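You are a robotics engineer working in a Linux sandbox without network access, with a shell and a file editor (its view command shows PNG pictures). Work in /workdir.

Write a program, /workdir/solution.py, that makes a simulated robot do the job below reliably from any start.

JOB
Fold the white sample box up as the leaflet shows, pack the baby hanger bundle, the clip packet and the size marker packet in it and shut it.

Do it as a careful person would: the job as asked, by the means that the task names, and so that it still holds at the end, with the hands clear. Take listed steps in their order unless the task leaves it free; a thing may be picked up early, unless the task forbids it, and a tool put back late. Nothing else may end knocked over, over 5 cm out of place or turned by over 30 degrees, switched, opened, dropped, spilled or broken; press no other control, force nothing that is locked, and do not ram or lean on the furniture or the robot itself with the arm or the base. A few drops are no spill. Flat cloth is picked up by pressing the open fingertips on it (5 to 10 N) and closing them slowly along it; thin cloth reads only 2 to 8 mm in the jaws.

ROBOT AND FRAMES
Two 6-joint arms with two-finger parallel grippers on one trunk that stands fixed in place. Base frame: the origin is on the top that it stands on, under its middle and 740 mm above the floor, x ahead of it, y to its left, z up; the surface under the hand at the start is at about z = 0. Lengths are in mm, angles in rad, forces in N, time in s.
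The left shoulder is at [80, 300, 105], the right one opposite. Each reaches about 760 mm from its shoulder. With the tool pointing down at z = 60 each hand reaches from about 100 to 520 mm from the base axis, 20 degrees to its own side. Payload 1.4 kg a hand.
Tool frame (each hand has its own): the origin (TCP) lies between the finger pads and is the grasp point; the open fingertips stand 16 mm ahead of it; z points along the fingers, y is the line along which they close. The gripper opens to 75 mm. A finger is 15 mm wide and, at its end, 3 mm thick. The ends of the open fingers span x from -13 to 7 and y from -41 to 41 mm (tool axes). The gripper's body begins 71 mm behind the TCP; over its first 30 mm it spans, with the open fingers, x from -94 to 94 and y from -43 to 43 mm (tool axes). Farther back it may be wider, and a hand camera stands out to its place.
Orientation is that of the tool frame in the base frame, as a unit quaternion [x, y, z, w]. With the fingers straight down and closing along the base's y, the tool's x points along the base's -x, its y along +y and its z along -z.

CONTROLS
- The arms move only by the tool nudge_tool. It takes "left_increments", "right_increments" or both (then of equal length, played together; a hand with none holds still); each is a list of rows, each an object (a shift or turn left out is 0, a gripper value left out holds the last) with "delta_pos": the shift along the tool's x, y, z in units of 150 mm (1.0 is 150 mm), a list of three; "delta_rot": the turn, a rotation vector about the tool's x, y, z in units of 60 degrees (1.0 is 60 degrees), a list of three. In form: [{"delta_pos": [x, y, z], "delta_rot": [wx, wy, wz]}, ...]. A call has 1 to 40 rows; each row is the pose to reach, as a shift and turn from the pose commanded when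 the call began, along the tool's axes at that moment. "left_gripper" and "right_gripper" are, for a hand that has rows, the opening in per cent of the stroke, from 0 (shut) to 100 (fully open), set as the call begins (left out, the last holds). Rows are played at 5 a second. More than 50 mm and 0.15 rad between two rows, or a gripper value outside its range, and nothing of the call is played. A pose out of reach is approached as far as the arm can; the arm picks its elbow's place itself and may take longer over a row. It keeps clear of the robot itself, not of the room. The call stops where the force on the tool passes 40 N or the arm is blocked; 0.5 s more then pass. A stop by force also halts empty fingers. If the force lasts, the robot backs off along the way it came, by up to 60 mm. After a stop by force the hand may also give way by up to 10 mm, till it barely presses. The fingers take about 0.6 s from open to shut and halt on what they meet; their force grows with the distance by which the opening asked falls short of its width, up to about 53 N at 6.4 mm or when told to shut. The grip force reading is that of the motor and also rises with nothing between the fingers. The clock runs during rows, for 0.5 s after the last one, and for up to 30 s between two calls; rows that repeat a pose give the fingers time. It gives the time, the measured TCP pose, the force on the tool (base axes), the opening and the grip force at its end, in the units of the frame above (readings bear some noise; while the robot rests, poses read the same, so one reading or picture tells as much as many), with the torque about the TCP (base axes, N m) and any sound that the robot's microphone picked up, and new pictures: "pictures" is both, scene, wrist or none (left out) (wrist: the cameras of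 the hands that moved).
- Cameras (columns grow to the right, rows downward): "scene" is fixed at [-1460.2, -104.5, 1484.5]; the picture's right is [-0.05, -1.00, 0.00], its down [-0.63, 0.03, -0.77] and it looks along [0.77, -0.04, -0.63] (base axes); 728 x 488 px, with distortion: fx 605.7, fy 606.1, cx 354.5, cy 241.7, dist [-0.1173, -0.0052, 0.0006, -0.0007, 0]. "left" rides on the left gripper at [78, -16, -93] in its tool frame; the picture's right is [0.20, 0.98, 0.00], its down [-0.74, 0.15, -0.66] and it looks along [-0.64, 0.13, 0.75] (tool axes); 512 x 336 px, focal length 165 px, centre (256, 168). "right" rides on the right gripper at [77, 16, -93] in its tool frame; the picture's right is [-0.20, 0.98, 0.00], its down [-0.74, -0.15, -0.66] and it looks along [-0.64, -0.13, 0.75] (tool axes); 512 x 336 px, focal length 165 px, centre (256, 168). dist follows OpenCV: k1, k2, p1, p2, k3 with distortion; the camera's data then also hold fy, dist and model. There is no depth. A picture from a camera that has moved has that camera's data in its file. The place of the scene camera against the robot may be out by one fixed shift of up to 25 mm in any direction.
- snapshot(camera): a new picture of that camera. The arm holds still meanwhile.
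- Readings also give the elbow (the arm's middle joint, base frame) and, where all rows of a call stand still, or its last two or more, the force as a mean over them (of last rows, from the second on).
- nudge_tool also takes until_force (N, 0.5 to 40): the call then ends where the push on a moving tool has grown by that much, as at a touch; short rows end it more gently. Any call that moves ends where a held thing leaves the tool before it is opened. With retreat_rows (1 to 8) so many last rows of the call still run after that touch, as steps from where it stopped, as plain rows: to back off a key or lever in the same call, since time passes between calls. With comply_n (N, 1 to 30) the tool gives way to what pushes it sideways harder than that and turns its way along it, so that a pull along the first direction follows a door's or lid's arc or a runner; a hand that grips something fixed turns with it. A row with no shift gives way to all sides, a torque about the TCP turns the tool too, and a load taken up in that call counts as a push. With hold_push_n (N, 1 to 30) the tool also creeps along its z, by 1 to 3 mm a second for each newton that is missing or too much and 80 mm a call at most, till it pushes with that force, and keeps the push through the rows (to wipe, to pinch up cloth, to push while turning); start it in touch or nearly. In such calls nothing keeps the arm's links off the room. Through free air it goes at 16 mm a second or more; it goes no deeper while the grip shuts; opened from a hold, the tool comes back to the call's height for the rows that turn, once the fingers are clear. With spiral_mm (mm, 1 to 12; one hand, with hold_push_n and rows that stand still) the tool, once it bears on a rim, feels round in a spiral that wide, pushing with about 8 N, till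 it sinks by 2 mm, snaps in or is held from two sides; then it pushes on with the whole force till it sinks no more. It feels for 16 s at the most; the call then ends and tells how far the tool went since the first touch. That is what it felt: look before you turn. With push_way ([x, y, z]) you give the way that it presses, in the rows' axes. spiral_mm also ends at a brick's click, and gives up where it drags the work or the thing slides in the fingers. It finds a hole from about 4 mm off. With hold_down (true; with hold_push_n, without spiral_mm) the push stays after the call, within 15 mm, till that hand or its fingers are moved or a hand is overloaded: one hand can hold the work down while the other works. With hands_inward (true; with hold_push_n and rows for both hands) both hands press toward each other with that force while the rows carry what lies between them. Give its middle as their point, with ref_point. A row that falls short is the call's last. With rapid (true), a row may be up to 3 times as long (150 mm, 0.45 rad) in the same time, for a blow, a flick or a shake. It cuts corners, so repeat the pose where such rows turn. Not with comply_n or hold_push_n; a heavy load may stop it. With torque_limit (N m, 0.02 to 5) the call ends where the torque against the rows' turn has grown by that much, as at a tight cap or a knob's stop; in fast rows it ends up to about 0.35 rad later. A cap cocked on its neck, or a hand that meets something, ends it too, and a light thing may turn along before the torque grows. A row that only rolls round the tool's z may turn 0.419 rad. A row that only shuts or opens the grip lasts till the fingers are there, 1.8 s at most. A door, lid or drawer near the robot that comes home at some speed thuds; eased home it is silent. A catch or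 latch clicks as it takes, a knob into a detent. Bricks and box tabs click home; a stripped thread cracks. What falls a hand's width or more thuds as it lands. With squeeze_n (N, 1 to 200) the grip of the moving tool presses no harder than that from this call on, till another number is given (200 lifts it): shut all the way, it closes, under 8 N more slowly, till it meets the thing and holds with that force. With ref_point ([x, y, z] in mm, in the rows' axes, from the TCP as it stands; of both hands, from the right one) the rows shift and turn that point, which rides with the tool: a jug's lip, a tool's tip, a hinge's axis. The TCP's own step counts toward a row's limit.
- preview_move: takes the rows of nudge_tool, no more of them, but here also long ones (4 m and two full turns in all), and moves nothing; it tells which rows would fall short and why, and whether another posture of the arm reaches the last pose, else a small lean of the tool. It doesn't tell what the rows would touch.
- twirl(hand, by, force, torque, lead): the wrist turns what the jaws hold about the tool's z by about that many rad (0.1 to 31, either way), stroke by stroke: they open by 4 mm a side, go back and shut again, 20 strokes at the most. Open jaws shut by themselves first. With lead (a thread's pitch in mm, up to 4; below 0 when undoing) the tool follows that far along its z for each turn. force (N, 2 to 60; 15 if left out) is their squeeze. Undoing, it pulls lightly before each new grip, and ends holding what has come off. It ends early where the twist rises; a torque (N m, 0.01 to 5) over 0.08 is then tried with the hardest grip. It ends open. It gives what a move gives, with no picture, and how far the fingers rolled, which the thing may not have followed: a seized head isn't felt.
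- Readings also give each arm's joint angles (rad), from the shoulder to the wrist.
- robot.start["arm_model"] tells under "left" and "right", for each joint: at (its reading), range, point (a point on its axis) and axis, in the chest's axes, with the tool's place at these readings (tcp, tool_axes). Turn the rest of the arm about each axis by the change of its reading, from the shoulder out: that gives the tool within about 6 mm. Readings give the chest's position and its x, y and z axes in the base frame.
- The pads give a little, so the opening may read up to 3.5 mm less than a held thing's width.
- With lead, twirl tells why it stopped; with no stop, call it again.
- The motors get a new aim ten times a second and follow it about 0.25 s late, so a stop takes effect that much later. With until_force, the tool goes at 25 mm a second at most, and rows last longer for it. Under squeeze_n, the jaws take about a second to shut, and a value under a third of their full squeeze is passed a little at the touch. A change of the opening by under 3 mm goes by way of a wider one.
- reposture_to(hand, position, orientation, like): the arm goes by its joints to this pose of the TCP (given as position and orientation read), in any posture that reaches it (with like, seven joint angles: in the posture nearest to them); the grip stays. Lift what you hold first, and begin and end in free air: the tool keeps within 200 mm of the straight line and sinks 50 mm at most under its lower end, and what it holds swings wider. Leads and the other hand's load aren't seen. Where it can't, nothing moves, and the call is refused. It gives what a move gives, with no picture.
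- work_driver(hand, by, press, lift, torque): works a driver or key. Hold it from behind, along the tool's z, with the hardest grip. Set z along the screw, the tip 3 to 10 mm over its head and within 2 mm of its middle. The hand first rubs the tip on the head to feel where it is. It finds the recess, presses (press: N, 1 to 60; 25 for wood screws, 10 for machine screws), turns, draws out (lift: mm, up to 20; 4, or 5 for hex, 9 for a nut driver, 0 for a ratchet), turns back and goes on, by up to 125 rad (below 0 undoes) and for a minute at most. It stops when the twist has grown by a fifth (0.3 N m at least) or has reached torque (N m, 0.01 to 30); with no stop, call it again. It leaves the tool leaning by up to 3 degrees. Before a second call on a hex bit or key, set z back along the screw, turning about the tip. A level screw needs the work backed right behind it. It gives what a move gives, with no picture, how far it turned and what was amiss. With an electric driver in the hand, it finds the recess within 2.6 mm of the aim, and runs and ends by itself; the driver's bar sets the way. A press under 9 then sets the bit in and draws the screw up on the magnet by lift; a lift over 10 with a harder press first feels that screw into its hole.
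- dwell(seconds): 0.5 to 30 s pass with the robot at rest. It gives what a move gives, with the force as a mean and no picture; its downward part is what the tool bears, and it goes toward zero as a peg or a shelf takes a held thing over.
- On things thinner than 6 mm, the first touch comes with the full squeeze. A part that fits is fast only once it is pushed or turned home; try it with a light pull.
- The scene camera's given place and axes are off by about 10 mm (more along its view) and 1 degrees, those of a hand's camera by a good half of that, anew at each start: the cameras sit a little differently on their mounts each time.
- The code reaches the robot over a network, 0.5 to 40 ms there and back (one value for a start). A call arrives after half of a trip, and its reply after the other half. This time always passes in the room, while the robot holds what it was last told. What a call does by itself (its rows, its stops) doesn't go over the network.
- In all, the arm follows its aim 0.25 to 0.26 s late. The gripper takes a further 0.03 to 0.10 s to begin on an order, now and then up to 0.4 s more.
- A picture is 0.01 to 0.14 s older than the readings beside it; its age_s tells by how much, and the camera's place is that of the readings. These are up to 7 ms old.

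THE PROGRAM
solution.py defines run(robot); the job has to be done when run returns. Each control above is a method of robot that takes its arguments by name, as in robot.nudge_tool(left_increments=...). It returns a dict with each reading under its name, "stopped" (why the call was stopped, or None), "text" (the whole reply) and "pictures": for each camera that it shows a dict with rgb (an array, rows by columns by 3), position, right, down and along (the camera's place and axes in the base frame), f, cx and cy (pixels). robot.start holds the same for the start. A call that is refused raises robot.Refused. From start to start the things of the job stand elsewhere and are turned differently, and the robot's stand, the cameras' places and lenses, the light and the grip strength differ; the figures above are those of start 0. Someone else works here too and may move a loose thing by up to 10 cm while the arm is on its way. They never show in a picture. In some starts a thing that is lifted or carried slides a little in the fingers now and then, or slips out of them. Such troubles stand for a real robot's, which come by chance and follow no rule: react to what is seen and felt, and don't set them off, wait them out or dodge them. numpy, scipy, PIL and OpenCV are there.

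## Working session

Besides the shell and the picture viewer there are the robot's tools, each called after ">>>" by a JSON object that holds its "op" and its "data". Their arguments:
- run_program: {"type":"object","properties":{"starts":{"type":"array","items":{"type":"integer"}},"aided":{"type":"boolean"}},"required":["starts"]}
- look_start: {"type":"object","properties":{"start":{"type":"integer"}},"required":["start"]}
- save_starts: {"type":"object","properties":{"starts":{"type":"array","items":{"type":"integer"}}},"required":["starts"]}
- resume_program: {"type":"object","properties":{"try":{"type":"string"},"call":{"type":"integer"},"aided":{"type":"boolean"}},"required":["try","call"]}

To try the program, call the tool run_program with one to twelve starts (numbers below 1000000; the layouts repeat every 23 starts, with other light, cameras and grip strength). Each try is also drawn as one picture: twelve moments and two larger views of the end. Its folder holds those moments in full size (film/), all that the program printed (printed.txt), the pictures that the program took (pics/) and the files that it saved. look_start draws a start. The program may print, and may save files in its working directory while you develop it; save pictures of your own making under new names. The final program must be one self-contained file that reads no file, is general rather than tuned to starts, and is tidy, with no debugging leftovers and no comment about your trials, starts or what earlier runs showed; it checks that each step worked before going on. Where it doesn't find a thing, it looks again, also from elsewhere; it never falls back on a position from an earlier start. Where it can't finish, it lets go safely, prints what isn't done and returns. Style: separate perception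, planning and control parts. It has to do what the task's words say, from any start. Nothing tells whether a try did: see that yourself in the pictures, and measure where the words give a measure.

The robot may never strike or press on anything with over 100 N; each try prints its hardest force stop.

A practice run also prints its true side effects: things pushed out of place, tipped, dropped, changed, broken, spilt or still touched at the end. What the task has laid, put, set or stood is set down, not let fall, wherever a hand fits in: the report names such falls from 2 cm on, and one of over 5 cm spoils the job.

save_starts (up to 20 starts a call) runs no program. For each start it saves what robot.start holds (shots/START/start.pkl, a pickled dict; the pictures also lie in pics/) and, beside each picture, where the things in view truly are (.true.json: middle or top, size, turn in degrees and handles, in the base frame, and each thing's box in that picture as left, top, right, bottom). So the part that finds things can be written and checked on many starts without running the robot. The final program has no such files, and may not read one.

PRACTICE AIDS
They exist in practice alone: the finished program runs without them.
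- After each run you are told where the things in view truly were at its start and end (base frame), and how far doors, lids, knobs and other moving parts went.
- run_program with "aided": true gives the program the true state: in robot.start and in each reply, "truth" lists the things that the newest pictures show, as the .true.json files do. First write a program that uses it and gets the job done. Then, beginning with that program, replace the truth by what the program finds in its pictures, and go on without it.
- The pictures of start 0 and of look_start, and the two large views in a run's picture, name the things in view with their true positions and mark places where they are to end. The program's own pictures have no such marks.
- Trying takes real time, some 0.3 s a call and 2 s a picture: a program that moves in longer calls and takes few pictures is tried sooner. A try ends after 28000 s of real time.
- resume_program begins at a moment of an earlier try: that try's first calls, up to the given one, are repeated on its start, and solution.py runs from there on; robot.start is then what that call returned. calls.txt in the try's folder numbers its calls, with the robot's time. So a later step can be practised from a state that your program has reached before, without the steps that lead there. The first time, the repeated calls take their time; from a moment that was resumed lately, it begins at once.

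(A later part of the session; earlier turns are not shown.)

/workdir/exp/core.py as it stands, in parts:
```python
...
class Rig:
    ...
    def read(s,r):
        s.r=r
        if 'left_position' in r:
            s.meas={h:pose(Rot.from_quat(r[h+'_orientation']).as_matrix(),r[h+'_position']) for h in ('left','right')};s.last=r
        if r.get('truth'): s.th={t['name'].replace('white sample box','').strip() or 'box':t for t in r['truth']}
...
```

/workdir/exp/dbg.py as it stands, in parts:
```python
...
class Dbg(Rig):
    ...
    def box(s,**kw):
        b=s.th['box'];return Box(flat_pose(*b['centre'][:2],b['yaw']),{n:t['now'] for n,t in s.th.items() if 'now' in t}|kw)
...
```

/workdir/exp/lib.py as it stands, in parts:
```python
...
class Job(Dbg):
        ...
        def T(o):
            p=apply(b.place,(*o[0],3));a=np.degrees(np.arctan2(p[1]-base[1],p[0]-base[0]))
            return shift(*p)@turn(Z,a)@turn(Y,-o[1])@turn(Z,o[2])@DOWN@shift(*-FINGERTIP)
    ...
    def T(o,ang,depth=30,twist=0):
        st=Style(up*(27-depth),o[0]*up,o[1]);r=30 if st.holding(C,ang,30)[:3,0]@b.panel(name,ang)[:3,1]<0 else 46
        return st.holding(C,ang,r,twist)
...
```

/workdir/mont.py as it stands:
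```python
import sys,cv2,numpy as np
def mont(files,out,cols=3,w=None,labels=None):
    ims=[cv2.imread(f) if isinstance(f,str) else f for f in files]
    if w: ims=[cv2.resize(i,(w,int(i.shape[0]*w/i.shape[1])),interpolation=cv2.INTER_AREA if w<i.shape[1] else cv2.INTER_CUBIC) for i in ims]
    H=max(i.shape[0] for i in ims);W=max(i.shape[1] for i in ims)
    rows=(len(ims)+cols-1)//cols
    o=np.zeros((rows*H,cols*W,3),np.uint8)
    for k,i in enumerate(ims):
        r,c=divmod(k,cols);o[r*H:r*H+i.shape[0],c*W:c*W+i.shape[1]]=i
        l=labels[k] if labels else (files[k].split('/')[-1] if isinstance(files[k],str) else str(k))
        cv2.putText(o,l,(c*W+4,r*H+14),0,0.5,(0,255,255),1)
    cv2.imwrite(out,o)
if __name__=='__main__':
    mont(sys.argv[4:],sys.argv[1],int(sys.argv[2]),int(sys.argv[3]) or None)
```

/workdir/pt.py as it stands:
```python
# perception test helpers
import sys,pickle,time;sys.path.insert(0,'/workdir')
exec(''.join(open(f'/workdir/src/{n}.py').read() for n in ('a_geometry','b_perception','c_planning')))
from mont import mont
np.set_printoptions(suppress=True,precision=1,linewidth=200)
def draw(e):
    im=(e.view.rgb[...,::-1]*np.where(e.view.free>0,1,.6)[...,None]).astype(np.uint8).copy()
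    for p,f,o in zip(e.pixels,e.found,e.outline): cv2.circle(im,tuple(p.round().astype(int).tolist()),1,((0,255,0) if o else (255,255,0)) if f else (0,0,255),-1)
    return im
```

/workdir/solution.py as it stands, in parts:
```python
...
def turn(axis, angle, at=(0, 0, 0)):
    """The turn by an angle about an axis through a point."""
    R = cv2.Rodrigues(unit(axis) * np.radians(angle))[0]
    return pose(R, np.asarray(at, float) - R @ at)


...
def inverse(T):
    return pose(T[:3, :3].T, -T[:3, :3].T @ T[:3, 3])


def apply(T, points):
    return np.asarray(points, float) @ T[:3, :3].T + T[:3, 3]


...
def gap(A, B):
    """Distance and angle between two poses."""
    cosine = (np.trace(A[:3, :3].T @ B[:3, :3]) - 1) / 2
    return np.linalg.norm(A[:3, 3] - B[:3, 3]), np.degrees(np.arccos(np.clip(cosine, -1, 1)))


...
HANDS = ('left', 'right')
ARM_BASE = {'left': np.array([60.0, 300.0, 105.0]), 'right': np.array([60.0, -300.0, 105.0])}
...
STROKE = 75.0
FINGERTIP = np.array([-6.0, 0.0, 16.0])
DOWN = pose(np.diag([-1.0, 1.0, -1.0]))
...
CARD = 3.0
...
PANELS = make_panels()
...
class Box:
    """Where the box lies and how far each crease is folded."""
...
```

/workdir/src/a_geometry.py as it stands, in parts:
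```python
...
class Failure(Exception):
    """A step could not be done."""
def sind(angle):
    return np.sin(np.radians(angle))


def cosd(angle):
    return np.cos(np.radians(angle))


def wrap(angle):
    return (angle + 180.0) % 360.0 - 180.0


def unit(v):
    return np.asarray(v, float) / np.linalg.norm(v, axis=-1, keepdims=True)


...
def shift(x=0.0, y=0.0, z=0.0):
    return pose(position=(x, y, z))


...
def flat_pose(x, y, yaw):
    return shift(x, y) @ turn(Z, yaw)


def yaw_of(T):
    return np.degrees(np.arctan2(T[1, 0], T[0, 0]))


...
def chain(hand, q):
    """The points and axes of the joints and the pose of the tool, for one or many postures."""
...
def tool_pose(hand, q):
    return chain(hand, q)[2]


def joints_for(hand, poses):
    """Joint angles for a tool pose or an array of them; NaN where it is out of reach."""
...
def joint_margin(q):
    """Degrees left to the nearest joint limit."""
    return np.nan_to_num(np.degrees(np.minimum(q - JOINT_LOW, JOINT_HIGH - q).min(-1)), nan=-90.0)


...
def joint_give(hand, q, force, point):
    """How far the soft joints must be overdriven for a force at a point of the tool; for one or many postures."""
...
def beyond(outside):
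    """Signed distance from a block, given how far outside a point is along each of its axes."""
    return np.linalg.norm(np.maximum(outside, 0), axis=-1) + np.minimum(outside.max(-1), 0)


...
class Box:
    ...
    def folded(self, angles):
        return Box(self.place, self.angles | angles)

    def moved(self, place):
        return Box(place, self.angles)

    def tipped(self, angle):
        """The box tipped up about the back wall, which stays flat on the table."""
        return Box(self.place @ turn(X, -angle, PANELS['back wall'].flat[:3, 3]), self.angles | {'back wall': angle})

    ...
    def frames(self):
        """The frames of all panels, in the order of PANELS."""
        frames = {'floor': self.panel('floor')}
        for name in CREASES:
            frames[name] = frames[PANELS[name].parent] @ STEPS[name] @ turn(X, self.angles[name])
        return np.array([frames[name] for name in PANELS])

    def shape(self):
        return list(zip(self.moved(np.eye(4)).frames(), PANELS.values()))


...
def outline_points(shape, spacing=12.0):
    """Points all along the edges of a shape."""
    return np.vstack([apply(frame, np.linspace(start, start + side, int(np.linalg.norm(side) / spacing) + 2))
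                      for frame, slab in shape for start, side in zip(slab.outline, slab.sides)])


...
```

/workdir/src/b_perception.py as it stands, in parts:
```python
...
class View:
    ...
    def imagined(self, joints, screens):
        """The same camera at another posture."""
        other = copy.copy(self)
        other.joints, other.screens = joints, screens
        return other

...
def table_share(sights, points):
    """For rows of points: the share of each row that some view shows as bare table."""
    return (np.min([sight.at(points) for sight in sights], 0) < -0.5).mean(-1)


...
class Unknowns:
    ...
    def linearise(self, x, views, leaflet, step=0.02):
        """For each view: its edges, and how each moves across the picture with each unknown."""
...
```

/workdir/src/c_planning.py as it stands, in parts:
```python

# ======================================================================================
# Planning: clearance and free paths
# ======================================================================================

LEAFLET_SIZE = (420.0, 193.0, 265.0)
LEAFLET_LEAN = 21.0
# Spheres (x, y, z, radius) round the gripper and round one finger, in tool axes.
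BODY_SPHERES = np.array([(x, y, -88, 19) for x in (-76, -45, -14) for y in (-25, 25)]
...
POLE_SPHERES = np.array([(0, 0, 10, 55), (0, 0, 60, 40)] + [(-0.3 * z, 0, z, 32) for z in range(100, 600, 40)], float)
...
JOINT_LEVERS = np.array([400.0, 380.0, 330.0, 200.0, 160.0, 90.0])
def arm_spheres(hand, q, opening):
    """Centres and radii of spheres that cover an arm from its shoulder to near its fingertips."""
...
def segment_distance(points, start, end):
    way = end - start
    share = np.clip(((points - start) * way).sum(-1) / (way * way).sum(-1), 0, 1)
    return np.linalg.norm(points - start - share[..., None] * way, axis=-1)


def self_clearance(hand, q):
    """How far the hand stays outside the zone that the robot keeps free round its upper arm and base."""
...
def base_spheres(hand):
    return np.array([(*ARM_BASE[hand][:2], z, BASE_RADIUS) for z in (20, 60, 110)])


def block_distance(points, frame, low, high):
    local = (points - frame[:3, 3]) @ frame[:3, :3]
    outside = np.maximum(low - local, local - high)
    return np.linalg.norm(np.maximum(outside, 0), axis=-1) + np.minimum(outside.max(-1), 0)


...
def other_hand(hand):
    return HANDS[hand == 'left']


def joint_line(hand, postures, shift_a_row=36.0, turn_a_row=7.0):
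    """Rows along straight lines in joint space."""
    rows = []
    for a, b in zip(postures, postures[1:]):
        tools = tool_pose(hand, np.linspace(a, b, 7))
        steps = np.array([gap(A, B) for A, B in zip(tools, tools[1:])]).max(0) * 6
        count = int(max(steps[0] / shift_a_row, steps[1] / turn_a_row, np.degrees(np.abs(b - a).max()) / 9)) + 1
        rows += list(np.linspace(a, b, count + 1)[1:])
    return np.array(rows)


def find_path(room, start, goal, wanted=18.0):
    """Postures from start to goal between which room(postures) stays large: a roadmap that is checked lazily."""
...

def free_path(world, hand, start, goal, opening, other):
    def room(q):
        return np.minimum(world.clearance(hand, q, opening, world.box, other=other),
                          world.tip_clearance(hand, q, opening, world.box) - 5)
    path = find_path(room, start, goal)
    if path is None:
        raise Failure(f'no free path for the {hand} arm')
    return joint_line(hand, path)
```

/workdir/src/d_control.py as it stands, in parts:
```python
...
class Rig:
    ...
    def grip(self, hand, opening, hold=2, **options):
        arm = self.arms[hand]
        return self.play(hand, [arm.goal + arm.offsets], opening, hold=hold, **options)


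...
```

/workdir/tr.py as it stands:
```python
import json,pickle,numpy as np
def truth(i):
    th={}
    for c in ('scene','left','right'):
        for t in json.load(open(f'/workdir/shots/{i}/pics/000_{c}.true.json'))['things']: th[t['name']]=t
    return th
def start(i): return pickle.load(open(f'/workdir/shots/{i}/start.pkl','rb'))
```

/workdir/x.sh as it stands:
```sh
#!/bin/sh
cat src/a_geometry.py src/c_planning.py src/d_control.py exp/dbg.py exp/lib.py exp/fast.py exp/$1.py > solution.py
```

```bash
cd /workdir; python3 - <<'E'
from pt import *
from tr import *
U=inverse(turn(Z,-43))
def uv(t): p=apply(U,t['centre']);return '(%4d %4d %4d)'%(p[0],p[1],t['yaw'])
for i in range(23):
    t=truth(i);print(i,*[uv(t[n]) if n in t else '-' for n in ('white sample box','leaflet','baby hanger bundle','clip packet','size marker packet')])
E
cat runs/048_start12/printed.txt | cut -c1-150 | head -42; sed -n '/def main/,$p' runs/048_start12/solution.py
```

```text
0 ( 478 -156   54) - (  39  176  105) ( 319  404  -92) ( 761  -80 -163)
1 ( 448  -90   43) ( 460  271  -37) (  -8  195 -178) (  34  464  121) ( 847  -55  -58)
2 ( 485  -67   74) ( 539  281  -52) ( 125  204   11) ( 118  402 -122) ( 794   43  -92)
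3 ( 549  -23   46) ( 489  286  -46) ( 153  272   16) ( 178  427  -69) ( 838 -102  106)
4 ( 513 -107   65) ( 407  250  -45) (  51  332  139) ( 259  449   27) ( 703  129  -46)
5 ( 559 -133   41) - (  65  337 -120) ( 256  405 -154) ( 795   56 -106)
6 ( 422  -84 -144) ( 420  254  -44) ( 109  149   66) ( 115  338  -73) ( 758  145    5)
7 ( 523  -97   57) - (  37  176  -14) ( 209  437  -97) ( 823 -100   42)
8 ( 473  -86   28) ( 552  248  -44) (  16  317  -35) ( 249  403 -157) ( 891    4   91)
9 ( 400    8   37) ( 390  328  -45) ( -25  196 -147) ( 109  423 -100) ( 666  193 -112)
10 ( 475 -140   31) - (  69  283  177) ( 414  412  -81) ( 850 -165   96)
11 ( 481  -59   40) ( 499  325  -48) (  63  224   -9) ( 101  446   74) ( 864  -36  117)
12 ( 448  -12   53) ( 511  289  -34) (  84  217   49) (  12  441  -21) ( 767  -35 -139)
13 ( 481  -83   64) ( 457  267  -30) (  61  169   67) (  25  356  -54) ( 769   72   32)
14 ( 525 -120   25) - (  53  260  -60) ( 113  104 -155) ( 815  -31  110)
15 ( 431  -95   30) ( 517  313  -46) (  59  217  -97) ( 185  440 -116) ( 743 -134  115)
16 ( 482 -113   55) - ( 111  247   54) ( 210  449  -64) ( 846 -105   32)
17 ( 468 -128   56) - ( 176  179   47) ( 201  357 -124) ( 771   20   41)
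18 ( 446   -6   74) ( 495  326  -41) (  83  217  174) ( 127  444  -93) ( 695  155  149)
19 ( 527  -61   54) ( 410  313  -43) ( -39  174 -141) (  94  448  -84) ( 829  -68  -87)
20 ( 467  -82   41) ( 548  295  -29) (  11  191 -159) ( 214  317 -149) ( 911   13  -82)
21 ( 432  -24   43) ( 444  300  -47) ( -25  188   38) (  23  415   57) ( 711  -19  155)
22 ( 495  -63   65) ( 471  246  -42) (  86  314  139) ( -92  388  -28) ( 764 -159  173)
341 s tip[-83 101 69] e[3 -4 -2]2d F[-1 0 -3] M[-7 -1 -2] g20.2/0 [449 -502 2]21 lbe=62 ls=90 rbe=81 wt=88 iw=91 fw=90 rs=90 rfe=90 lfe=90
  choose left ((50, 350), 30, 0) cost 0.0 margin 37 clear 19 own 222
344 pin tip[47 354 10] e[-3 3 7]1d F[1 -1 21] M[16 3 5] g0.0/39 [449 -503 2]21 
  choose right (90, 0, 0, 148) cost 0.0 margin 17 clear 52 own 117
346 at tip[-86 103 27] e[-1 1 -2]0d F[0 0 1] M[7 3 4] g40.1/0  
347 grip tip[-85 102 26] e[1 -1 -2]0d F[0 0 4] M[12 -3 4] g2.2/50  
348 over tip[-96 60 28] e[0 -2 -1]1d F[-2 3 -1] M[-4 -4 7] g2.2/50  lbe=150
351 out tip[-78 87 68] e[4 -4 -2]1d F[0 0 -1] M[0 -9 -11] g20.2/0  lbe=85
  choose right ('left side', (s-25 l15 f1)) cost 0.0 margin 15 clear 38 own 126
356 grip tip[-113 -26 35] e[-1 -1 -1]1d F[0 1 5] M[2 6 -3] g2.2/50 [449 -502 2]22 
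357 carried tip[-113 -28 37] e[3 0 2]1d F[2 9 -1] M[-8 11 -11] g2.2/50 [454 -535 2]50 
359 out tip[-110 -32 81] e[2 -7 -1]2d F[1 7 -2] M[-3 7 -1] g24.0/0 [453 -535 2]50 
  choose right (s0 l0 f0) cost 0.4 margin 11 clear 9 own 36
  STOP stopped in row 4 (right hand): the force on the tool passed its limit at 40 N (the reading
363 stop tip[137 254 -2] e[9 0 -6]6d F[1 0 4] M[-8 9 0] g53.0/0  
FAIL stop
def main(robot):
    g=Job(robot);g.resume('047_start12',340);h='right';A=g.arms[h];s=g;g.tell('s')
    s.pin('left',[(50,350),(0,350),(80,280)],12)
    g.fold_ear(h,'left back ear',g.see().angles['left back ear'],hold=20)
    s.move('left',shift(z=60)@s.arms['left'].aim);s.travel('left',shift(260,250,130)@turn(Z,-20)@DOWN)
    s.shove(h,uv(700,-85,50))
    for n in ('right lid wing','left lid wing'): s.fold_wing(h,n)
    s.shove(h,uv(600,-45,30))
    s.raise_flap(h,'tuck',45,(60,30),(-60,-30,0,30,60))
    s.snap('right');s.tell('end')
```

```bash
cd /workdir; python3 - <<'E'
old=open('old/src7/c_planning.py').read()
a=old[old.index('# Spheres (x, y, z, radius) round'):old.index('def block_distance')]
paths=old[old.index('def joint_line'):old.index('def free_path')]
s='''

# ======================================================================================
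# Planning: clearance and free paths
# ======================================================================================

'''+a+'''def standing_spheres(hand, q, opening):
    centres, radii = arm_spheres(hand, q, opening)
    return np.c_[centres, radii]


def sphere_distance(points, spheres):
    return (np.linalg.norm(points[..., None, :] - spheres[:, :3], axis=-1) - spheres[:, 3]).min(-1)


def leaflet_distance(points, leaflet):
    if leaflet is None:
        return np.full(points.shape[:-1], 1e3)
    x, y, z = np.moveaxis((points - leaflet[:3, 3]) @ leaflet[:3, :3], -1, 0)
    face = z * sind(LEAFLET_LEAN) - (y + LEAFLET_DEPTH / 2) * cosd(LEAFLET_LEAN)
    return beyond(np.stack([np.abs(x) - LEAFLET_WIDTH / 2, np.maximum(face, y - LEAFLET_DEPTH / 2),
                            z - LEAFLET_HEIGHT], -1))


def box_distance(points, box, touched=()):
    nearest = np.full(points.shape[:-1], 1e3)
    for (name, panel), frame in zip(PANELS.items(), [] if box is None else box.frames()):
        if name not in touched:
            nearest = np.minimum(nearest, panel.distance(frame, points))
    return nearest


class World:
    """What is known of the things on the table and of the arms."""

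    def __init__(self):
        self.box = self.leaflet = None
        self.items = {}
        self.errors = {hand: np.zeros(12) for hand in HANDS}
        self.bodies = {}

    def distance(self, hand, points, box, touched=(), alone=False):
        """How far points of an arm are from the table, the leaflet, the box and the rest of the robot."""
        other = other_hand(hand)
        robot = np.vstack([POLE_SPHERES, base_spheres(other)] + ([] if alone else [self.bodies[other]]))
        return np.min([points[..., 2], sphere_distance(points, robot), leaflet_distance(points, self.leaflet),
                       box_distance(points, box, touched)], 0)

    def clearance(self, hand, q, opening, box, touched=(), alone=False):
        centres, radii = arm_spheres(hand, q, opening)
        return (self.distance(hand, centres, box, touched, alone) - radii).min(-1)

    def room(self, hand, q, opening, load=()):
        """The clearance for travel, which also counts the fingertips and the points of a load (tool axes)."""
        tool = tool_pose(hand, q)
        points = np.array([FINGERTIP + (0, side * (opening / 2 + 1.5), 0) for side in (-1, 0, 1)] + list(load))
        points = points @ np.swapaxes(tool[..., :3, :3], -1, -2) + tool[..., None, :3, 3]
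        tips = np.minimum(self.distance(hand, points, self.box) - 5, points[..., 2] - ITEM_HEIGHT).min(-1)
        if len(load):
            own = np.concatenate([segment_distance(points, *np.moveaxis(chain(hand, q)[0][..., None, 1:3, :], -2, 0)),
                                  sphere_distance(points, base_spheres(hand)) + 40], -1)
            tips = np.minimum(tips, own.min(-1) - 40)
        return np.min([tips, self.clearance(hand, q, opening, self.box), self_clearance(hand, q)], 0)

    def screens(self, hand=None):
        """Spheres round the parts of the robot that may stand in a camera's picture."""
        return np.vstack([POLE_SPHERES] + [base_spheres(each) for each in HANDS]
                         + [self.bodies[each][-10 if each == hand else 0:] for each in HANDS])

    def item_points(self, name, place=None):
        return apply(self.items[name] if place is None else place, outline_points(ITEMS[name].shape))

    def ground_room(self, points, without=()):
        """How far points (in rows) stay from the leaflet, the trunk and the things on the table."""
        room = np.minimum(leaflet_distance(points, self.leaflet), sphere_distance(points, POLE_SPHERES[:2]))
        for name in set(self.items) - set(without):
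            room = np.minimum(room, sphere_distance(points, np.insert(self.item_points(name), 3, 4.0, 1)))
        return room.min(-1)


'''+paths+'''def free_path(world, hand, start, goal, opening, load=()):
    path = find_path(lambda q: world.room(hand, q, opening, load), start, goal)
    if path is None:
        raise Failure(f'no free path for the {hand} arm')
    return joint_line(hand, path)


# ======================================================================================
# Planning: where to look from
# ======================================================================================

def pan_posture(hand, bearing):
    """A posture close to the arm's base from which its camera looks out over the table."""
    return joints_for(hand, flat_pose(*ARM_BASE[hand][:2], bearing) @ shift(250, 0, 140) @ DOWN)


def view_postures(world, view, focus, start, distances, count):
    """Free postures, near ones first, from which a hand's camera has a point in its picture."""
    azimuth, elevation, distance, roll, nod, side = np.random.default_rng(count).uniform(
        (0, 30, distances[0], -180, -28, -22), (360, 88, distances[1], 180, 4, 22), (6000, 6)).T
    axes = Rotation.from_euler('ZX', np.c_[azimuth, -90 - elevation], degrees=True)
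    cameras = np.tile(np.eye(4), (len(azimuth), 1, 1))
    cameras[:, :3, 3] = focus - distance[:, None] * axes.apply(Z)
    cameras[:, :3, :3] = (axes * Rotation.from_euler('ZXY', np.c_[roll, nod, side], degrees=True)).as_matrix()
    postures = joints_for(view.hand, cameras @ inverse(view.mount))
    postures = postures[joint_margin(postures) > 9]
    postures = postures[world.room(view.hand, postures, STROKE) > 25]
    order = np.argsort(travel_cost(postures, start))
    return postures[np.r_[order[:count // 2], order[count // 2::max(1, len(order) * 2 // count)]][:count]]


def travel_cost(postures, start):
    return np.linalg.norm((postures - start) * JOINT_LEVERS, axis=-1) / 400


def view_gains(world, view, unknowns, postures):
    """For each posture: the information about the unknowns that a picture from there should give."""
    views = [view.imagined(q - np.radians(world.errors[view.hand][:6]), world.screens(view.hand)) for q in postures]
    for each, q in zip(views, postures):
        each.screens = np.vstack([each.screens[:-20], world.bodies[other_hand(view.hand)],
                                  standing_spheres(view.hand, q, STROKE)[-10:]])
    return np.array([0.25 * slopes.T @ (slopes * edges.weights[:, None])
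                     for edges, slopes in unknowns.linearise(unknowns.start, views, world.leaflet)])


# ======================================================================================
# Planning: choosing among ways to do an action
# ======================================================================================

POOR = 6.0


class Key(NamedTuple):
    """A pose that an action passes, the box at that time, the panels it may touch and its push (force, point)."""
    tool: np.ndarray
    opening: float
    box: Box
    touched: tuple = ()
    push: tuple = (np.zeros(3), FINGERTIP)


class Choice:
    """The options for one action of a hand; keys(option) gives the poses that it passes."""

    def __init__(self, hand, options, keys, dislike=lambda option: 0.0):
        self.hand, self.options = hand, list(options)
        table = [keys(option) for option in self.options]
        self.keys = table[0]
        self.tools = np.array([[key.tool for key in row] for row in table])
        self.pushes = np.array([[key.push for key in row] for row in table])
        self.dislikes = np.array([dislike(option) for option in self.options])

    def key_costs(self, world, motion=np.eye(4), alone=False):
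        """For each option and key: a cost for being near to joint limits and to obstacles, with all moved."""
        postures = joints_for(self.hand, motion @ self.tools)
        costs = np.where(joint_margin(postures) < -3, 1000.0, 0.0)
        for k, key in enumerate(self.keys):
            open_options = np.flatnonzero(costs[:, :k + 1].max(1) < 1000)
            q, (forces, points) = postures[open_options, k], np.moveaxis(self.pushes[open_options, k], 1, 0)
            commands = (q - np.radians(world.errors[self.hand][:6])
                        + joint_give(self.hand, q, forces @ motion[:3, :3].T, points))
            clearance = world.clearance(self.hand, q, key.opening, key.box.moved(motion @ key.box.place), key.touched, alone)
            shares = np.array([(joint_margin(commands) - 1) / 12, clearance / 16, self_clearance(self.hand, commands) / 20])
            costs[open_options, k] = (np.maximum(0, 1 - shares) ** 2 + 4 * (shares < 0)).sum(0)
        return costs

    def best(self, world, motion=np.eye(4), alone=False):
        costs = self.key_costs(world, motion, alone).sum(1) + self.dislikes
        return costs.min(), self.options[costs.argmin()]


def work_place(along, across, yaw):
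    """A place in the strip of table that runs out from the trunk, past the right arm."""
    return turn(Z, -43) @ flat_pose(along, across, yaw + 43)


def box_room(world, box, place, without=()):
    return world.ground_room(apply(place, outline_points(box.shape(), 20.0)), without)


def choose_place(world, box, wanted, actions, without=()):
    """Where the box should lie for some actions: where it lies if that will do, else near the wanted place."""
    choices = actions(box.moved(np.eye(4)))

    def cost(place):
        room = box_room(world, box, place, without)
        return sum(choice.best(world, place, alone=True)[0] for choice in choices) + max(0.0, 25 - room) / 5

    steps = [shift(x=20), shift(x=-20), shift(y=25), shift(y=-25), turn(Z, 7), turn(Z, -7)]
    best, least = wanted, cost(wanted)
    for _ in range(4):
        if least < 1.0:
            break
        costs = [cost(best @ step) + 0.3 for step in steps]
        if min(costs) >= least:
            break
        best, least = best @ steps[np.argmin(costs)], min(costs) - 0.3
    return box.place if cost(box.place) < least + 1.0 else best


def box_route(world, box, goal, without=()):
    """Places along which the box can slide to a goal without meeting anything, bent aside if need be."""
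    start, routes = box.place, []
    turning = wrap(yaw_of(goal) - yaw_of(start))
    shares = np.linspace(0, 1, int(max(gap(start, goal)[0] / 50, abs(turning) / 12)) + 3)
    enough = min(12.0, box_room(world, box, start, without), box_room(world, box, goal, without))
    for change in [turning] + [turning - 360 * np.sign(turning)] * int(abs(turning) > 120):
        for bend in (0, -20, 20, -40, 40, -60, 60):
            middles = (start[:3, 3] + shares[:, None] * (goal - start)[:3, 3]
                       + np.minimum(1, 2 * np.sin(np.pi * shares))[:, None] * work_place(0, bend, 0)[:3, 3])
            route = [flat_pose(*middle[:2], yaw_of(start) + change * share) for middle, share in zip(middles, shares)]
            room = min(box_room(world, box, place, without) for place in route)
            routes.append((max(0.0, enough - room) + abs(bend) / 20 + abs(change) / 100, route))
    return min(routes, key=lambda each: each[0])[1][1:]


# ======================================================================================
# Planning: how the hand meets the box
# ======================================================================================

PALM = np.array([-90.0, 0.0, -71.0])
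LEANS = (-30, -15, 0, 15, 30)
GRIP_PLACES = ({name: (-55, -28, 0, 28, 55) for name in SIDES + ('tuck',)} | {name: (-22, 0, 22) for name in WINGS}
               | {name: (-30, -15, 0, 15, 30) for name in FRONT})


class Style(NamedTuple):
    """How the jaws stand across a crease: how far along it, leaning along it, and which finger is the inner one."""
    along: float
    lean: float
    flip: int

    def tool(self, frame, y, z, tilt=0.0, opening=0.0):
        """The tool with its inner fingertip at (y, z) of a crease frame, tilted inward."""
        return (frame @ shift(self.along, y, z) @ turn(X, tilt) @ shift(y=opening / 2) @ turn(Y, self.lean)
                @ turn(Z, 180 * self.flip) @ DOWN @ shift(*-FINGERTIP))

    def holding(self, crease, angle, radius, lead=0.0):
        """The tool in line with a panel, its fingertips at a distance from the crease."""
        return self.tool(crease @ turn(X, angle - 90), -CARD / 2, radius, lead, CARD)

    def inner(self, opening):
        return FINGERTIP + (0, (1 if self.flip else -1) * opening / 2, 0)

    def pressing(self, force, opening):
        return -force * Z, self.inner(opening)

    def dislike(self):
        return 0.01 * abs(self.lean) + 0.002 * abs(self.along)


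def styles(name, leans=LEANS):
    return [Style(*each) for each in itertools.product(GRIP_PLACES[name], leans, (0, 1))]


def reaching(hand, point, pitch, roll=0.0):
    """The tool with its fingertips at a point, pitched outward from the arm's base."""
    bearing = np.degrees(np.arctan2(*(point - ARM_BASE[hand])[1::-1]))
    return shift(*point) @ turn(Z, bearing) @ turn(Y, -pitch) @ turn(Z, roll) @ DOWN @ shift(*-FINGERTIP)


def stroke_choice(box, name):
    """One fingertip presses beside the crease, the other takes the panel's edge, and the hand rolls inward."""
    crease, length = box.crease(name), PANELS[name].length
    touched = FRONT if name in FRONT else (name,)
    return Choice('right', styles(name, (-10, 0, 10) if name in FRONT else LEANS), lambda style: [
        Key(style.tool(crease, -3, 1.5, -3, 70), 70, box, touched, style.pressing(21, 70)),
        Key(style.tool(crease, 0, 1.5, 30, length), length, box, touched, style.pressing(21, length)),
        Key(style.tool(crease, 0, 1.5, 60, length), length, box, touched, style.pressing(21, length)),
        Key(style.holding(crease, 90, length + 15), 50, box, touched)], Style.dislike)


SIDE_OVER, SIDE_GRIP = 147.0, 30.0


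def side_choice(box, name):
    crease = box.crease(name)
    return Choice('right', styles(name), lambda style: [
        Key(style.holding(crease, 72, 80), 44, box, (name,)), Key(style.holding(crease, 72, SIDE_GRIP), 44, box, (name,)),
        Key(style.holding(crease, SIDE_OVER, SIDE_GRIP, 4), 3, box.folded({name: SIDE_OVER}), (name,))], Style.dislike)


WING_OVER, WING_GRIP, WING_TILT = 162.0, 34.0, 46.0
WING_OPENING = (WING_GRIP * sind(WING_OVER) - 1.5 * cosd(WING_OVER) - 1.5) / sind(WING_TILT) - 3


def wing_pressed(style, crease):
    """The inner fingertip stands on the lid, and the outer one holds the wing nearly flat above it."""
    y, z = apply(turn(X, WING_OVER), (0, WING_GRIP, -1.5))[1:]
    return style.tool(crease, y - WING_OPENING * cosd(WING_TILT), z - WING_OPENING * sind(WING_TILT), WING_TILT, WING_OPENING)


def wing_choice(box, name):
    crease = box.crease(name)
    return Choice('right', styles(name), lambda style: [
        Key(style.holding(crease, 72, 72), 44, box, (name,)), Key(style.holding(crease, 72, WING_GRIP), 44, box, (name,)),
        Key(wing_pressed(style, crease), WING_OPENING, box, (name,))], Style.dislike)


EAR_OVER = 150.0


class EarWay(NamedTuple):
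    """The hand takes an ear from above, askew if the wrist needs that, and turns it as far as end."""
    lean: float
    flip: int
    askew: float
    end: float

    def tool(self, box, name, angle, depth=30.0, askew=0.0):
        crease = box.crease(name)
        up = np.sign(crease[2, 0])
        style = Style(up * (27 - depth), up * self.lean, self.flip)
        slant_outward = style.holding(crease, 0, 30)[:3, 0] @ crease[:3, 1] < 0
        return style.holding(crease, angle, 30 if slant_outward else 46, askew)


def ear_rest(most):
    return 0.63 * most - 10


def ear_choice(box, name):
    now, touched = box.angles[name], (name, PANELS[name].parent)
    ends = [end for end in (EAR_OVER, 125, 110, 95, 80) if ear_rest(end) > now + 10 or end == EAR_OVER]
    ways = [EarWay(*each) for each in itertools.product((60, 75, 90, 105, 120), (0, 1), (0, 12, 24), ends)]
    return Choice('right', ways, lambda way: [
        Key(way.tool(box, name, now, -12, way.askew), 50, box, touched),
        Key(way.tool(box, name, now, 30, way.askew), 50, box, touched),
        Key(way.tool(box, name, (now + way.askew + way.end) / 2), 3, box, touched),
        Key(way.tool(box, name, way.end + 2), 3, box, touched),
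        Key(way.tool(box, name, max(ear_rest(way.end), now + way.askew), -12), 20, box, touched)],
        lambda way: 0.02 * (abs(way.lean - 90) + way.askew + EAR_OVER - way.end) + 0.5 * (way.end < EAR_OVER))


def pin_choice(box, spots):
    """The left hand presses on the flat lid, so that the box stays where it is."""
    def keys(option):
        tool = reaching('left', apply(box.place, (*option[0], CARD)), option[1])
        return [Key(shift(z=30) @ tool, 0, box), Key(tool, 0, box, (), (-25 * Z, FINGERTIP))]
    return Choice('left', itertools.product(spots, (0, 15, 25, 35)), keys,
                  lambda option: 0.005 * option[1] + 0.1 * spots.index(option[0]))


def break_choice(box):
    """As a stroke, for the front wall: the outer finger takes it behind the upright inner wall."""
    crease = box.crease('front wall')
    return Choice('right', styles('front wall', (-10, 0, 10)), lambda style: [
        Key(style.tool(crease, 30, 70, 0, 75), 75, box, FRONT),
        Key(style.tool(crease, -3, 1.5, 0, 75), 75, box, FRONT, style.pressing(22, 75)),
        *[Key(style.tool(crease, -3, 1.5, tilt, 68), 68, box, FRONT, style.pressing(22, 68)) for tilt in (29, 48)]],
        Style.dislike)


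def holding_front(style, box, front, total, radius=24.0):
    """The tool on the inner wall, with the front wall at one angle and the inner wall's slope at another."""
    crease = box.folded({'front wall': front}).crease('inner wall')
    return style.holding(crease, total - front - box.angles['wall top'], radius)


def front_raising(box):
    return np.linspace((box.angles['front wall'], sum(box.angles[name] for name in FRONT)), (90, 142), 6)


def front_choice(box):
    steps = front_raising(box)
    return Choice('right', styles('front wall', (-10, 0, 10)), lambda style: [
        Key(holding_front(style, box, *steps[0], 62), 55, box, FRONT),
        *[Key(holding_front(style, box, *step), 3, box, FRONT) for step in steps[::2]],
        Key(holding_front(style, box, *steps[-1]), 3, box, FRONT),
        Key(holding_front(style, box, 48, 112, 62), 24, box, FRONT)], Style.dislike)


ROLL_OPENING = 50.0


def rolling_tools(style, box):
    """The inner fingertip pushes the inner wall over; the first pose is just short of it."""
    crease, angles = box.crease('front wall'), np.array([box.angles[name] for name in FRONT])
    steps = [(*angles, 17, 0, 18)]
    steps += [(front, angles[1] + k / 2, min(angles[2] + 4 * k, 78), 17 + k, -k, 1.5)
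              for k, front in enumerate(np.linspace(angles[0], 90, 6)[1:], 1)]
    steps += [(90, 12, 78, 25, -5, 1.5), (90, 13, 93, 28, -5, 1.5), (90, 15, 105, 31, -5, 1.5)]
    tools = []
    for *state, along, tilt, off in steps:
        point = apply(inverse(crease) @ box.folded(dict(zip(FRONT, state))).panel('inner wall'), (0, along, -off))
        tools.append(style.tool(crease, point[1] + 3 * max(0.0, sind(sum(state))), point[2], tilt, ROLL_OPENING))
    return tools


def straddling(style, box, opening, height, palm=0.0):
    """The outer finger against the front wall; with palm = 1 the hand leans so that its body meets the wall's top."""
    side = -1 if style.flip else 1
    leaned = Style(-side * 35 * palm, style.lean + palm * (side * 24 - style.lean), style.flip)
    return leaned.tool(box.crease('front wall'), 1.5 - opening, height, 0, opening)


def roll_choice(box):
    return Choice('right', [Style(0, lean, flip) for lean in (-10, 0, 10) for flip in (0, 1)], lambda style: [
        *[Key(tool, ROLL_OPENING, box, FRONT) for tool in rolling_tools(style, box)[::4]],
        Key(straddling(style, box, 10, 27), 10, box, FRONT),
        Key(straddling(style, box, 10, 18, 1), 10, box, FRONT + FRONT_EARS + SIDES, (-32 * Z, PALM))], Style.dislike)


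def wall_tool(style, box, name, radius=34.0):
    if name == 'front wall':
        return style.tool(box.crease(name), -8.3, radius, 0, 10)
    return style.holding(box.crease(name), box.angles[name], radius)


def wall_choice(box, name, later):
    """The hand takes a wall and follows it through later states of the box."""
    touched = FRONT + FRONT_EARS if name == 'front wall' else (name,)
    return Choice('right', styles(name, (-45, *LEANS, 45)), lambda style: [
        Key(wall_tool(style, box, name, 78), 36, box, touched),
        *[Key(wall_tool(style, each, name, radius), 24, each, touched) for each in [box] + later for radius in (34, 70)]],
        Style.dislike)


def plan_carry(world, box, route):
    """The wall, the style and the part of a route through which one grip can slide the box."""
    plans = []
    for name in SIDES:
        if box.angles[name] > 45:
            choice = wall_choice(box, name, [box.moved(place) for place in route])
            costs = np.maximum.accumulate(choice.key_costs(world), 1)[:, 4::2] + choice.dislikes[:, None]
            costs += 3.0 * np.arange(len(route))[::-1] ** 0.5
            option, last = np.unravel_index(costs.argmin(), costs.shape)
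            plans.append((costs.min(), name, choice.options[option], route[:last + 1]))
    if not plans or min(plans)[0] >= 1000:
        raise Failure('no wall of the box can be gripped')
    return min(plans)[1:]


TIP_ANGLE = 88.0


def tip_choice(box):
    return wall_choice(box, 'front wall', [box.tipped(TIP_ANGLE / 2), box.tipped(TIP_ANGLE)])


# ======================================================================================
# Planning: the things to pack
# ======================================================================================

PACKED = {'baby hanger bundle': [flat_pose(0, 27.5, 0)],
          'clip packet': [flat_pose(56, -23, yaw) for yaw in (90, -90)],
          'size marker packet': [flat_pose(-56, -23, yaw) for yaw in (90, -90)]}
HOVER = 80.0


def item_tool(style, name, place, height=2.5):
    return style.tool(place @ shift(y=ITEMS[name].grip_y), 0, height)


def item_opening(name):
    return min(STROKE, ITEMS[name].width + 28)


def transfer_choice(world, hand, name, start, targets, dislikes=None):
    """The hand takes a thing at one place and sets it down at one of the targets, with the same grip."""
    dislikes = np.zeros(len(targets)) if dislikes is None else dislikes
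    grips = [Style(0, lean, flip) for lean in (-38, -25, -12, 0, 12, 25) for flip in (0, 1)]
    grips = [style._replace(lean=-style.lean) if style.flip else style for style in grips]
    width = ITEMS[name].width
    return Choice(hand, itertools.product(grips, range(len(targets))), lambda option: [
        Key(item_tool(option[0], name, place, height), opening, world.box)
        for place, opening in ((start, item_opening(name)), (targets[option[1]], width + 10))
        for height in (HOVER, 2.5)], lambda option: option[0].dislike() + dislikes[option[1]])


def free_spots(world, sights, name, boxes, centre):
    """Places for a thing on bare table, clear of the other things and of the box in all the given states."""
    radius = np.linalg.norm(outline_points(ITEMS[name].shape)[:, :2], axis=1).max()
    disc = np.array([(r * cosd(a), r * sind(a), 1.0) for r in (radius / 2, radius) for a in range(0, 360, 30)])
    middles = centre[:3, 3] + np.array([(x, y, 0) for x in range(-240, 241, 20) for y in range(-240, 241, 20)])
    points = middles[:, None] + disc
    room = np.min([world.ground_room(points, [name]) - 20]
                  + [sphere_distance(points, base_spheres(hand)).min(1) - 60 for hand in HANDS]
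                  + [box_distance(points, box).min(1) for box in boxes], 0)
    bare = table_share(sights, points * (1, 1, 0))
    costs = np.linalg.norm(middles - centre[:3, 3], axis=1) / 100 + np.maximum(0, 25 - room) / 5 + 8 * (1 - bare)
    return [middles[k] for k in np.argsort(costs)[:1]]


def spot_targets(spots):
    return [flat_pose(*spot[:2], yaw) for spot in spots for yaw in range(0, 360, 30)]


def drag_choice(world, hand, name):
    """The shut fingers press on a thing that is too far to be gripped and draw it nearer."""
    start, points = world.items[name], world.item_points(name)
    top = apply(start, (0, ITEMS[name].grip_y, ITEM_HEIGHT))
    inward = unit((ARM_BASE[hand] - top) * (1, 1, 0))
    ways = [length * apply(turn(Z, angle), inward) for length in (50, 90, 130, 170) for angle in (0, 20, -20, 40, -40)]

    def dislike(option):
        swept = points + np.linspace(0.3, 1, 5)[:, None, None] * option[0]
        room = min(world.ground_room(swept, [name]).min(), box_distance(swept, world.box).min())
        left = np.linalg.norm((top + option[0] - ARM_BASE[hand])[:2])
        return max(0.0, 20 - room) / 3 + max(0.0, left - 450) / 50 + 0.01 * (option[1] + abs(option[2]))

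    return Choice(hand, itertools.product(ways, (15, 30, 42, 55, 65), (0, 80, -80)), lambda option: [
        Key(reaching(hand, top + step, *option[1:]), 0, world.box) for step in (30 * Z, 0 * Z, option[0])], dislike)
'''
open('src/c_planning.py','w').write(s)
E
cat > pt.py <<'E'
# test helpers
import sys,pickle,time;sys.path.insert(0,'/workdir')
exec(compile(''.join(open(f'/workdir/src/{n}.py').read() for n in ('a_geometry','b_perception','c_planning')),'SRC','exec'))
from mont import mont
from tr import truth,start
np.set_printoptions(suppress=True,precision=1,linewidth=200)
def draw(e):
    im=(e.view.rgb[...,::-1]*np.where(e.view.free>0,1,.6)[...,None]).astype(np.uint8).copy()
    for p,f,o in zip(e.pixels,e.found,e.outline): cv2.circle(im,tuple(p.round().astype(int).tolist()),1,((0,255,0) if o else (255,255,0)) if f else (0,0,255),-1)
    return im
def P(t): return flat_pose(*t['centre'][:2],t['yaw'])
def UV(T): p=apply(turn(Z,43),T[:3,3]);return '(%.0f %.0f %.0f)'%(p[0],p[1],yaw_of(T))
def world_of(i):
    t=truth(i);s=start(i);w=World();w.box=Box(P(t['white sample box']));w.leaflet=P(t['leaflet']) if 'leaflet' in t else work_place(480,280,-43)
    w.items={n:P(t[n]) for n in ITEMS if n in t}
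    for h in HANDS: w.bodies[h]=standing_spheres(h,np.array(s[h+'_joint angles']),75)
    return w
E
cat > v/t.py <<'E'
from pt import *
w=world_of(4);w.items={};w.leaflet=work_place(480,246,-43)
b=Box(np.eye(4));up={n:87 for n in SIDES}
st={'rs':lambda:[stroke_choice(b,'right side'),side_choice(b,'right side')],'ls':lambda:[stroke_choice(b,'left side'),side_choice(b,'left side')],
'iw':lambda:[stroke_choice(b.folded(up),'inner wall')],
'fe':lambda:[ear_choice(b.folded(up|{'inner wall':65,'wall top':10,n:-20}),n) for n in FRONT_EARS]+[pin_choice(b.folded(up),[(50,240),(80,200),(0,240),(80,280)])],
'fw':lambda:(lambda c:[break_choice(c),front_choice(c.folded({'front wall':20})),roll_choice(c.folded({'front wall':47,'inner wall':55}))])(b.folded(up|{'inner wall':65,'wall top':10}|{n:84 for n in FRONT_EARS}))}
f=b.folded({n:90 for n in SIDES+FRONT+FRONT_EARS})
st['be']=lambda:[ear_choice(f.folded({n:-20}),n) for n in BACK_EARS]+[pin_choice(f,[(50,350),(0,350),(80,280)])]
f2=f.folded({n:84 for n in BACK_EARS})
st['w']=lambda:[g(f2,n) for n in WINGS for g in (stroke_choice,wing_choice)]
f3=f2.folded({n:92 for n in WINGS})
st['t']=lambda:[stroke_choice(f3,'tuck')];st['tip']=lambda:[tip_choice(f3.folded({'tuck':60}))]
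for k,g in st.items():
    t=time.time();C=g();R=[]
    for u in range(440,741,40):
        for v in (-115,-80,-45,-10):
            for y in (17,32,47,62):
                p=work_place(u,v,y)
                cs=[]
                for c in C:
                    cs.append(c.best(w,p,True)[0])
                    if sum(cs)>9:break
                R.append((sum(cs)+max(0,25-box_room(w,c.keys[0].box,p))/5,u,v,y,np.array(cs)))
    R.sort(key=lambda r:r[0]);print(k,'%.0fs'%(time.time()-t),*['%.1f(%d %d %d)'%r[:4] for r in R[:9]],R[0][4],flush=True)
E
python3 - < v/t.py
```

```text
rs 12s 0.3(440 -115 62) 0.3(480 -115 62) 0.3(480 -80 62) 0.3(560 -115 47) 0.3(520 -80 62) 0.3(520 -115 47) 0.3(520 -115 62) 0.3(560 -115 62) 0.3(560 -80 62) [0.2 0.1]
ls 11s 0.2(480 -115 47) 0.2(440 -80 62) 0.2(520 -115 47) 0.2(480 -80 62) 0.3(440 -115 62) 0.3(560 -115 47) 0.3(520 -80 62) 0.3(480 -115 62) 0.3(560 -80 62) [0.2 0. ]
iw 6s 0.1(520 -115 32) 0.2(520 -115 47) 0.2(520 -80 47) 0.2(480 -45 62) 0.3(480 -45 47) 0.3(480 -115 32) 0.3(520 -115 62) 0.3(520 -45 47) 0.3(480 -80 47) [0.1]
fe 18s 3.8(440 -80 62) 3.8(440 -115 62) 3.9(440 -115 32) 3.9(480 -115 47) 4.1(520 -80 47) 4.1(520 -115 47) 4.2(480 -80 62) 4.2(480 -80 47) 4.3(480 -115 32) [1.6 2.  0.2]
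fw 14s 0.2(480 -45 47) 0.4(520 -115 32) 0.4(480 -45 62) 0.4(480 -80 47) 0.5(480 -115 32) 0.6(480 -10 62) 0.7(520 -115 47) 0.7(520 -80 47) 0.9(520 -45 47) [0.2 0.  0. ]
be 33s 1.6(520 -10 62) 1.7(480 -45 62) 1.7(520 -45 62) 1.7(480 -80 62) 2.1(560 -45 47) 2.1(600 -115 32) 2.1(560 -10 62) 2.2(560 -80 47) 2.3(520 -115 47) [1.4 0.2 0. ]
w 11s 0.4(680 -45 62) 0.5(720 -45 62) 0.5(720 -80 62) 0.5(720 -10 62) 0.6(720 -115 62) 0.6(720 -115 47) 0.6(680 -80 62) 0.6(680 -10 62) 0.6(720 -80 47) [0.2 0.  0.2 0. ]
t 9s 0.2(480 -45 32) 0.6(720 -80 32) 1.5(640 -80 32) 2.1(600 -80 32) 2.2(480 -115 17) 2.2(520 -45 32) 2.3(440 -115 17) 2.5(480 -10 47) 3.4(440 -45 32) [0.2]
tip 13s 3.9(640 -115 17) 4.9(680 -115 17) 5.0(600 -45 32) 8.8(600 -115 17) 10.3(680 -80 17) 10.5(640 -80 17) 11.0(600 -10 32) 11.6(600 -80 17) 12.6(640 -10 32) [0.9]
```

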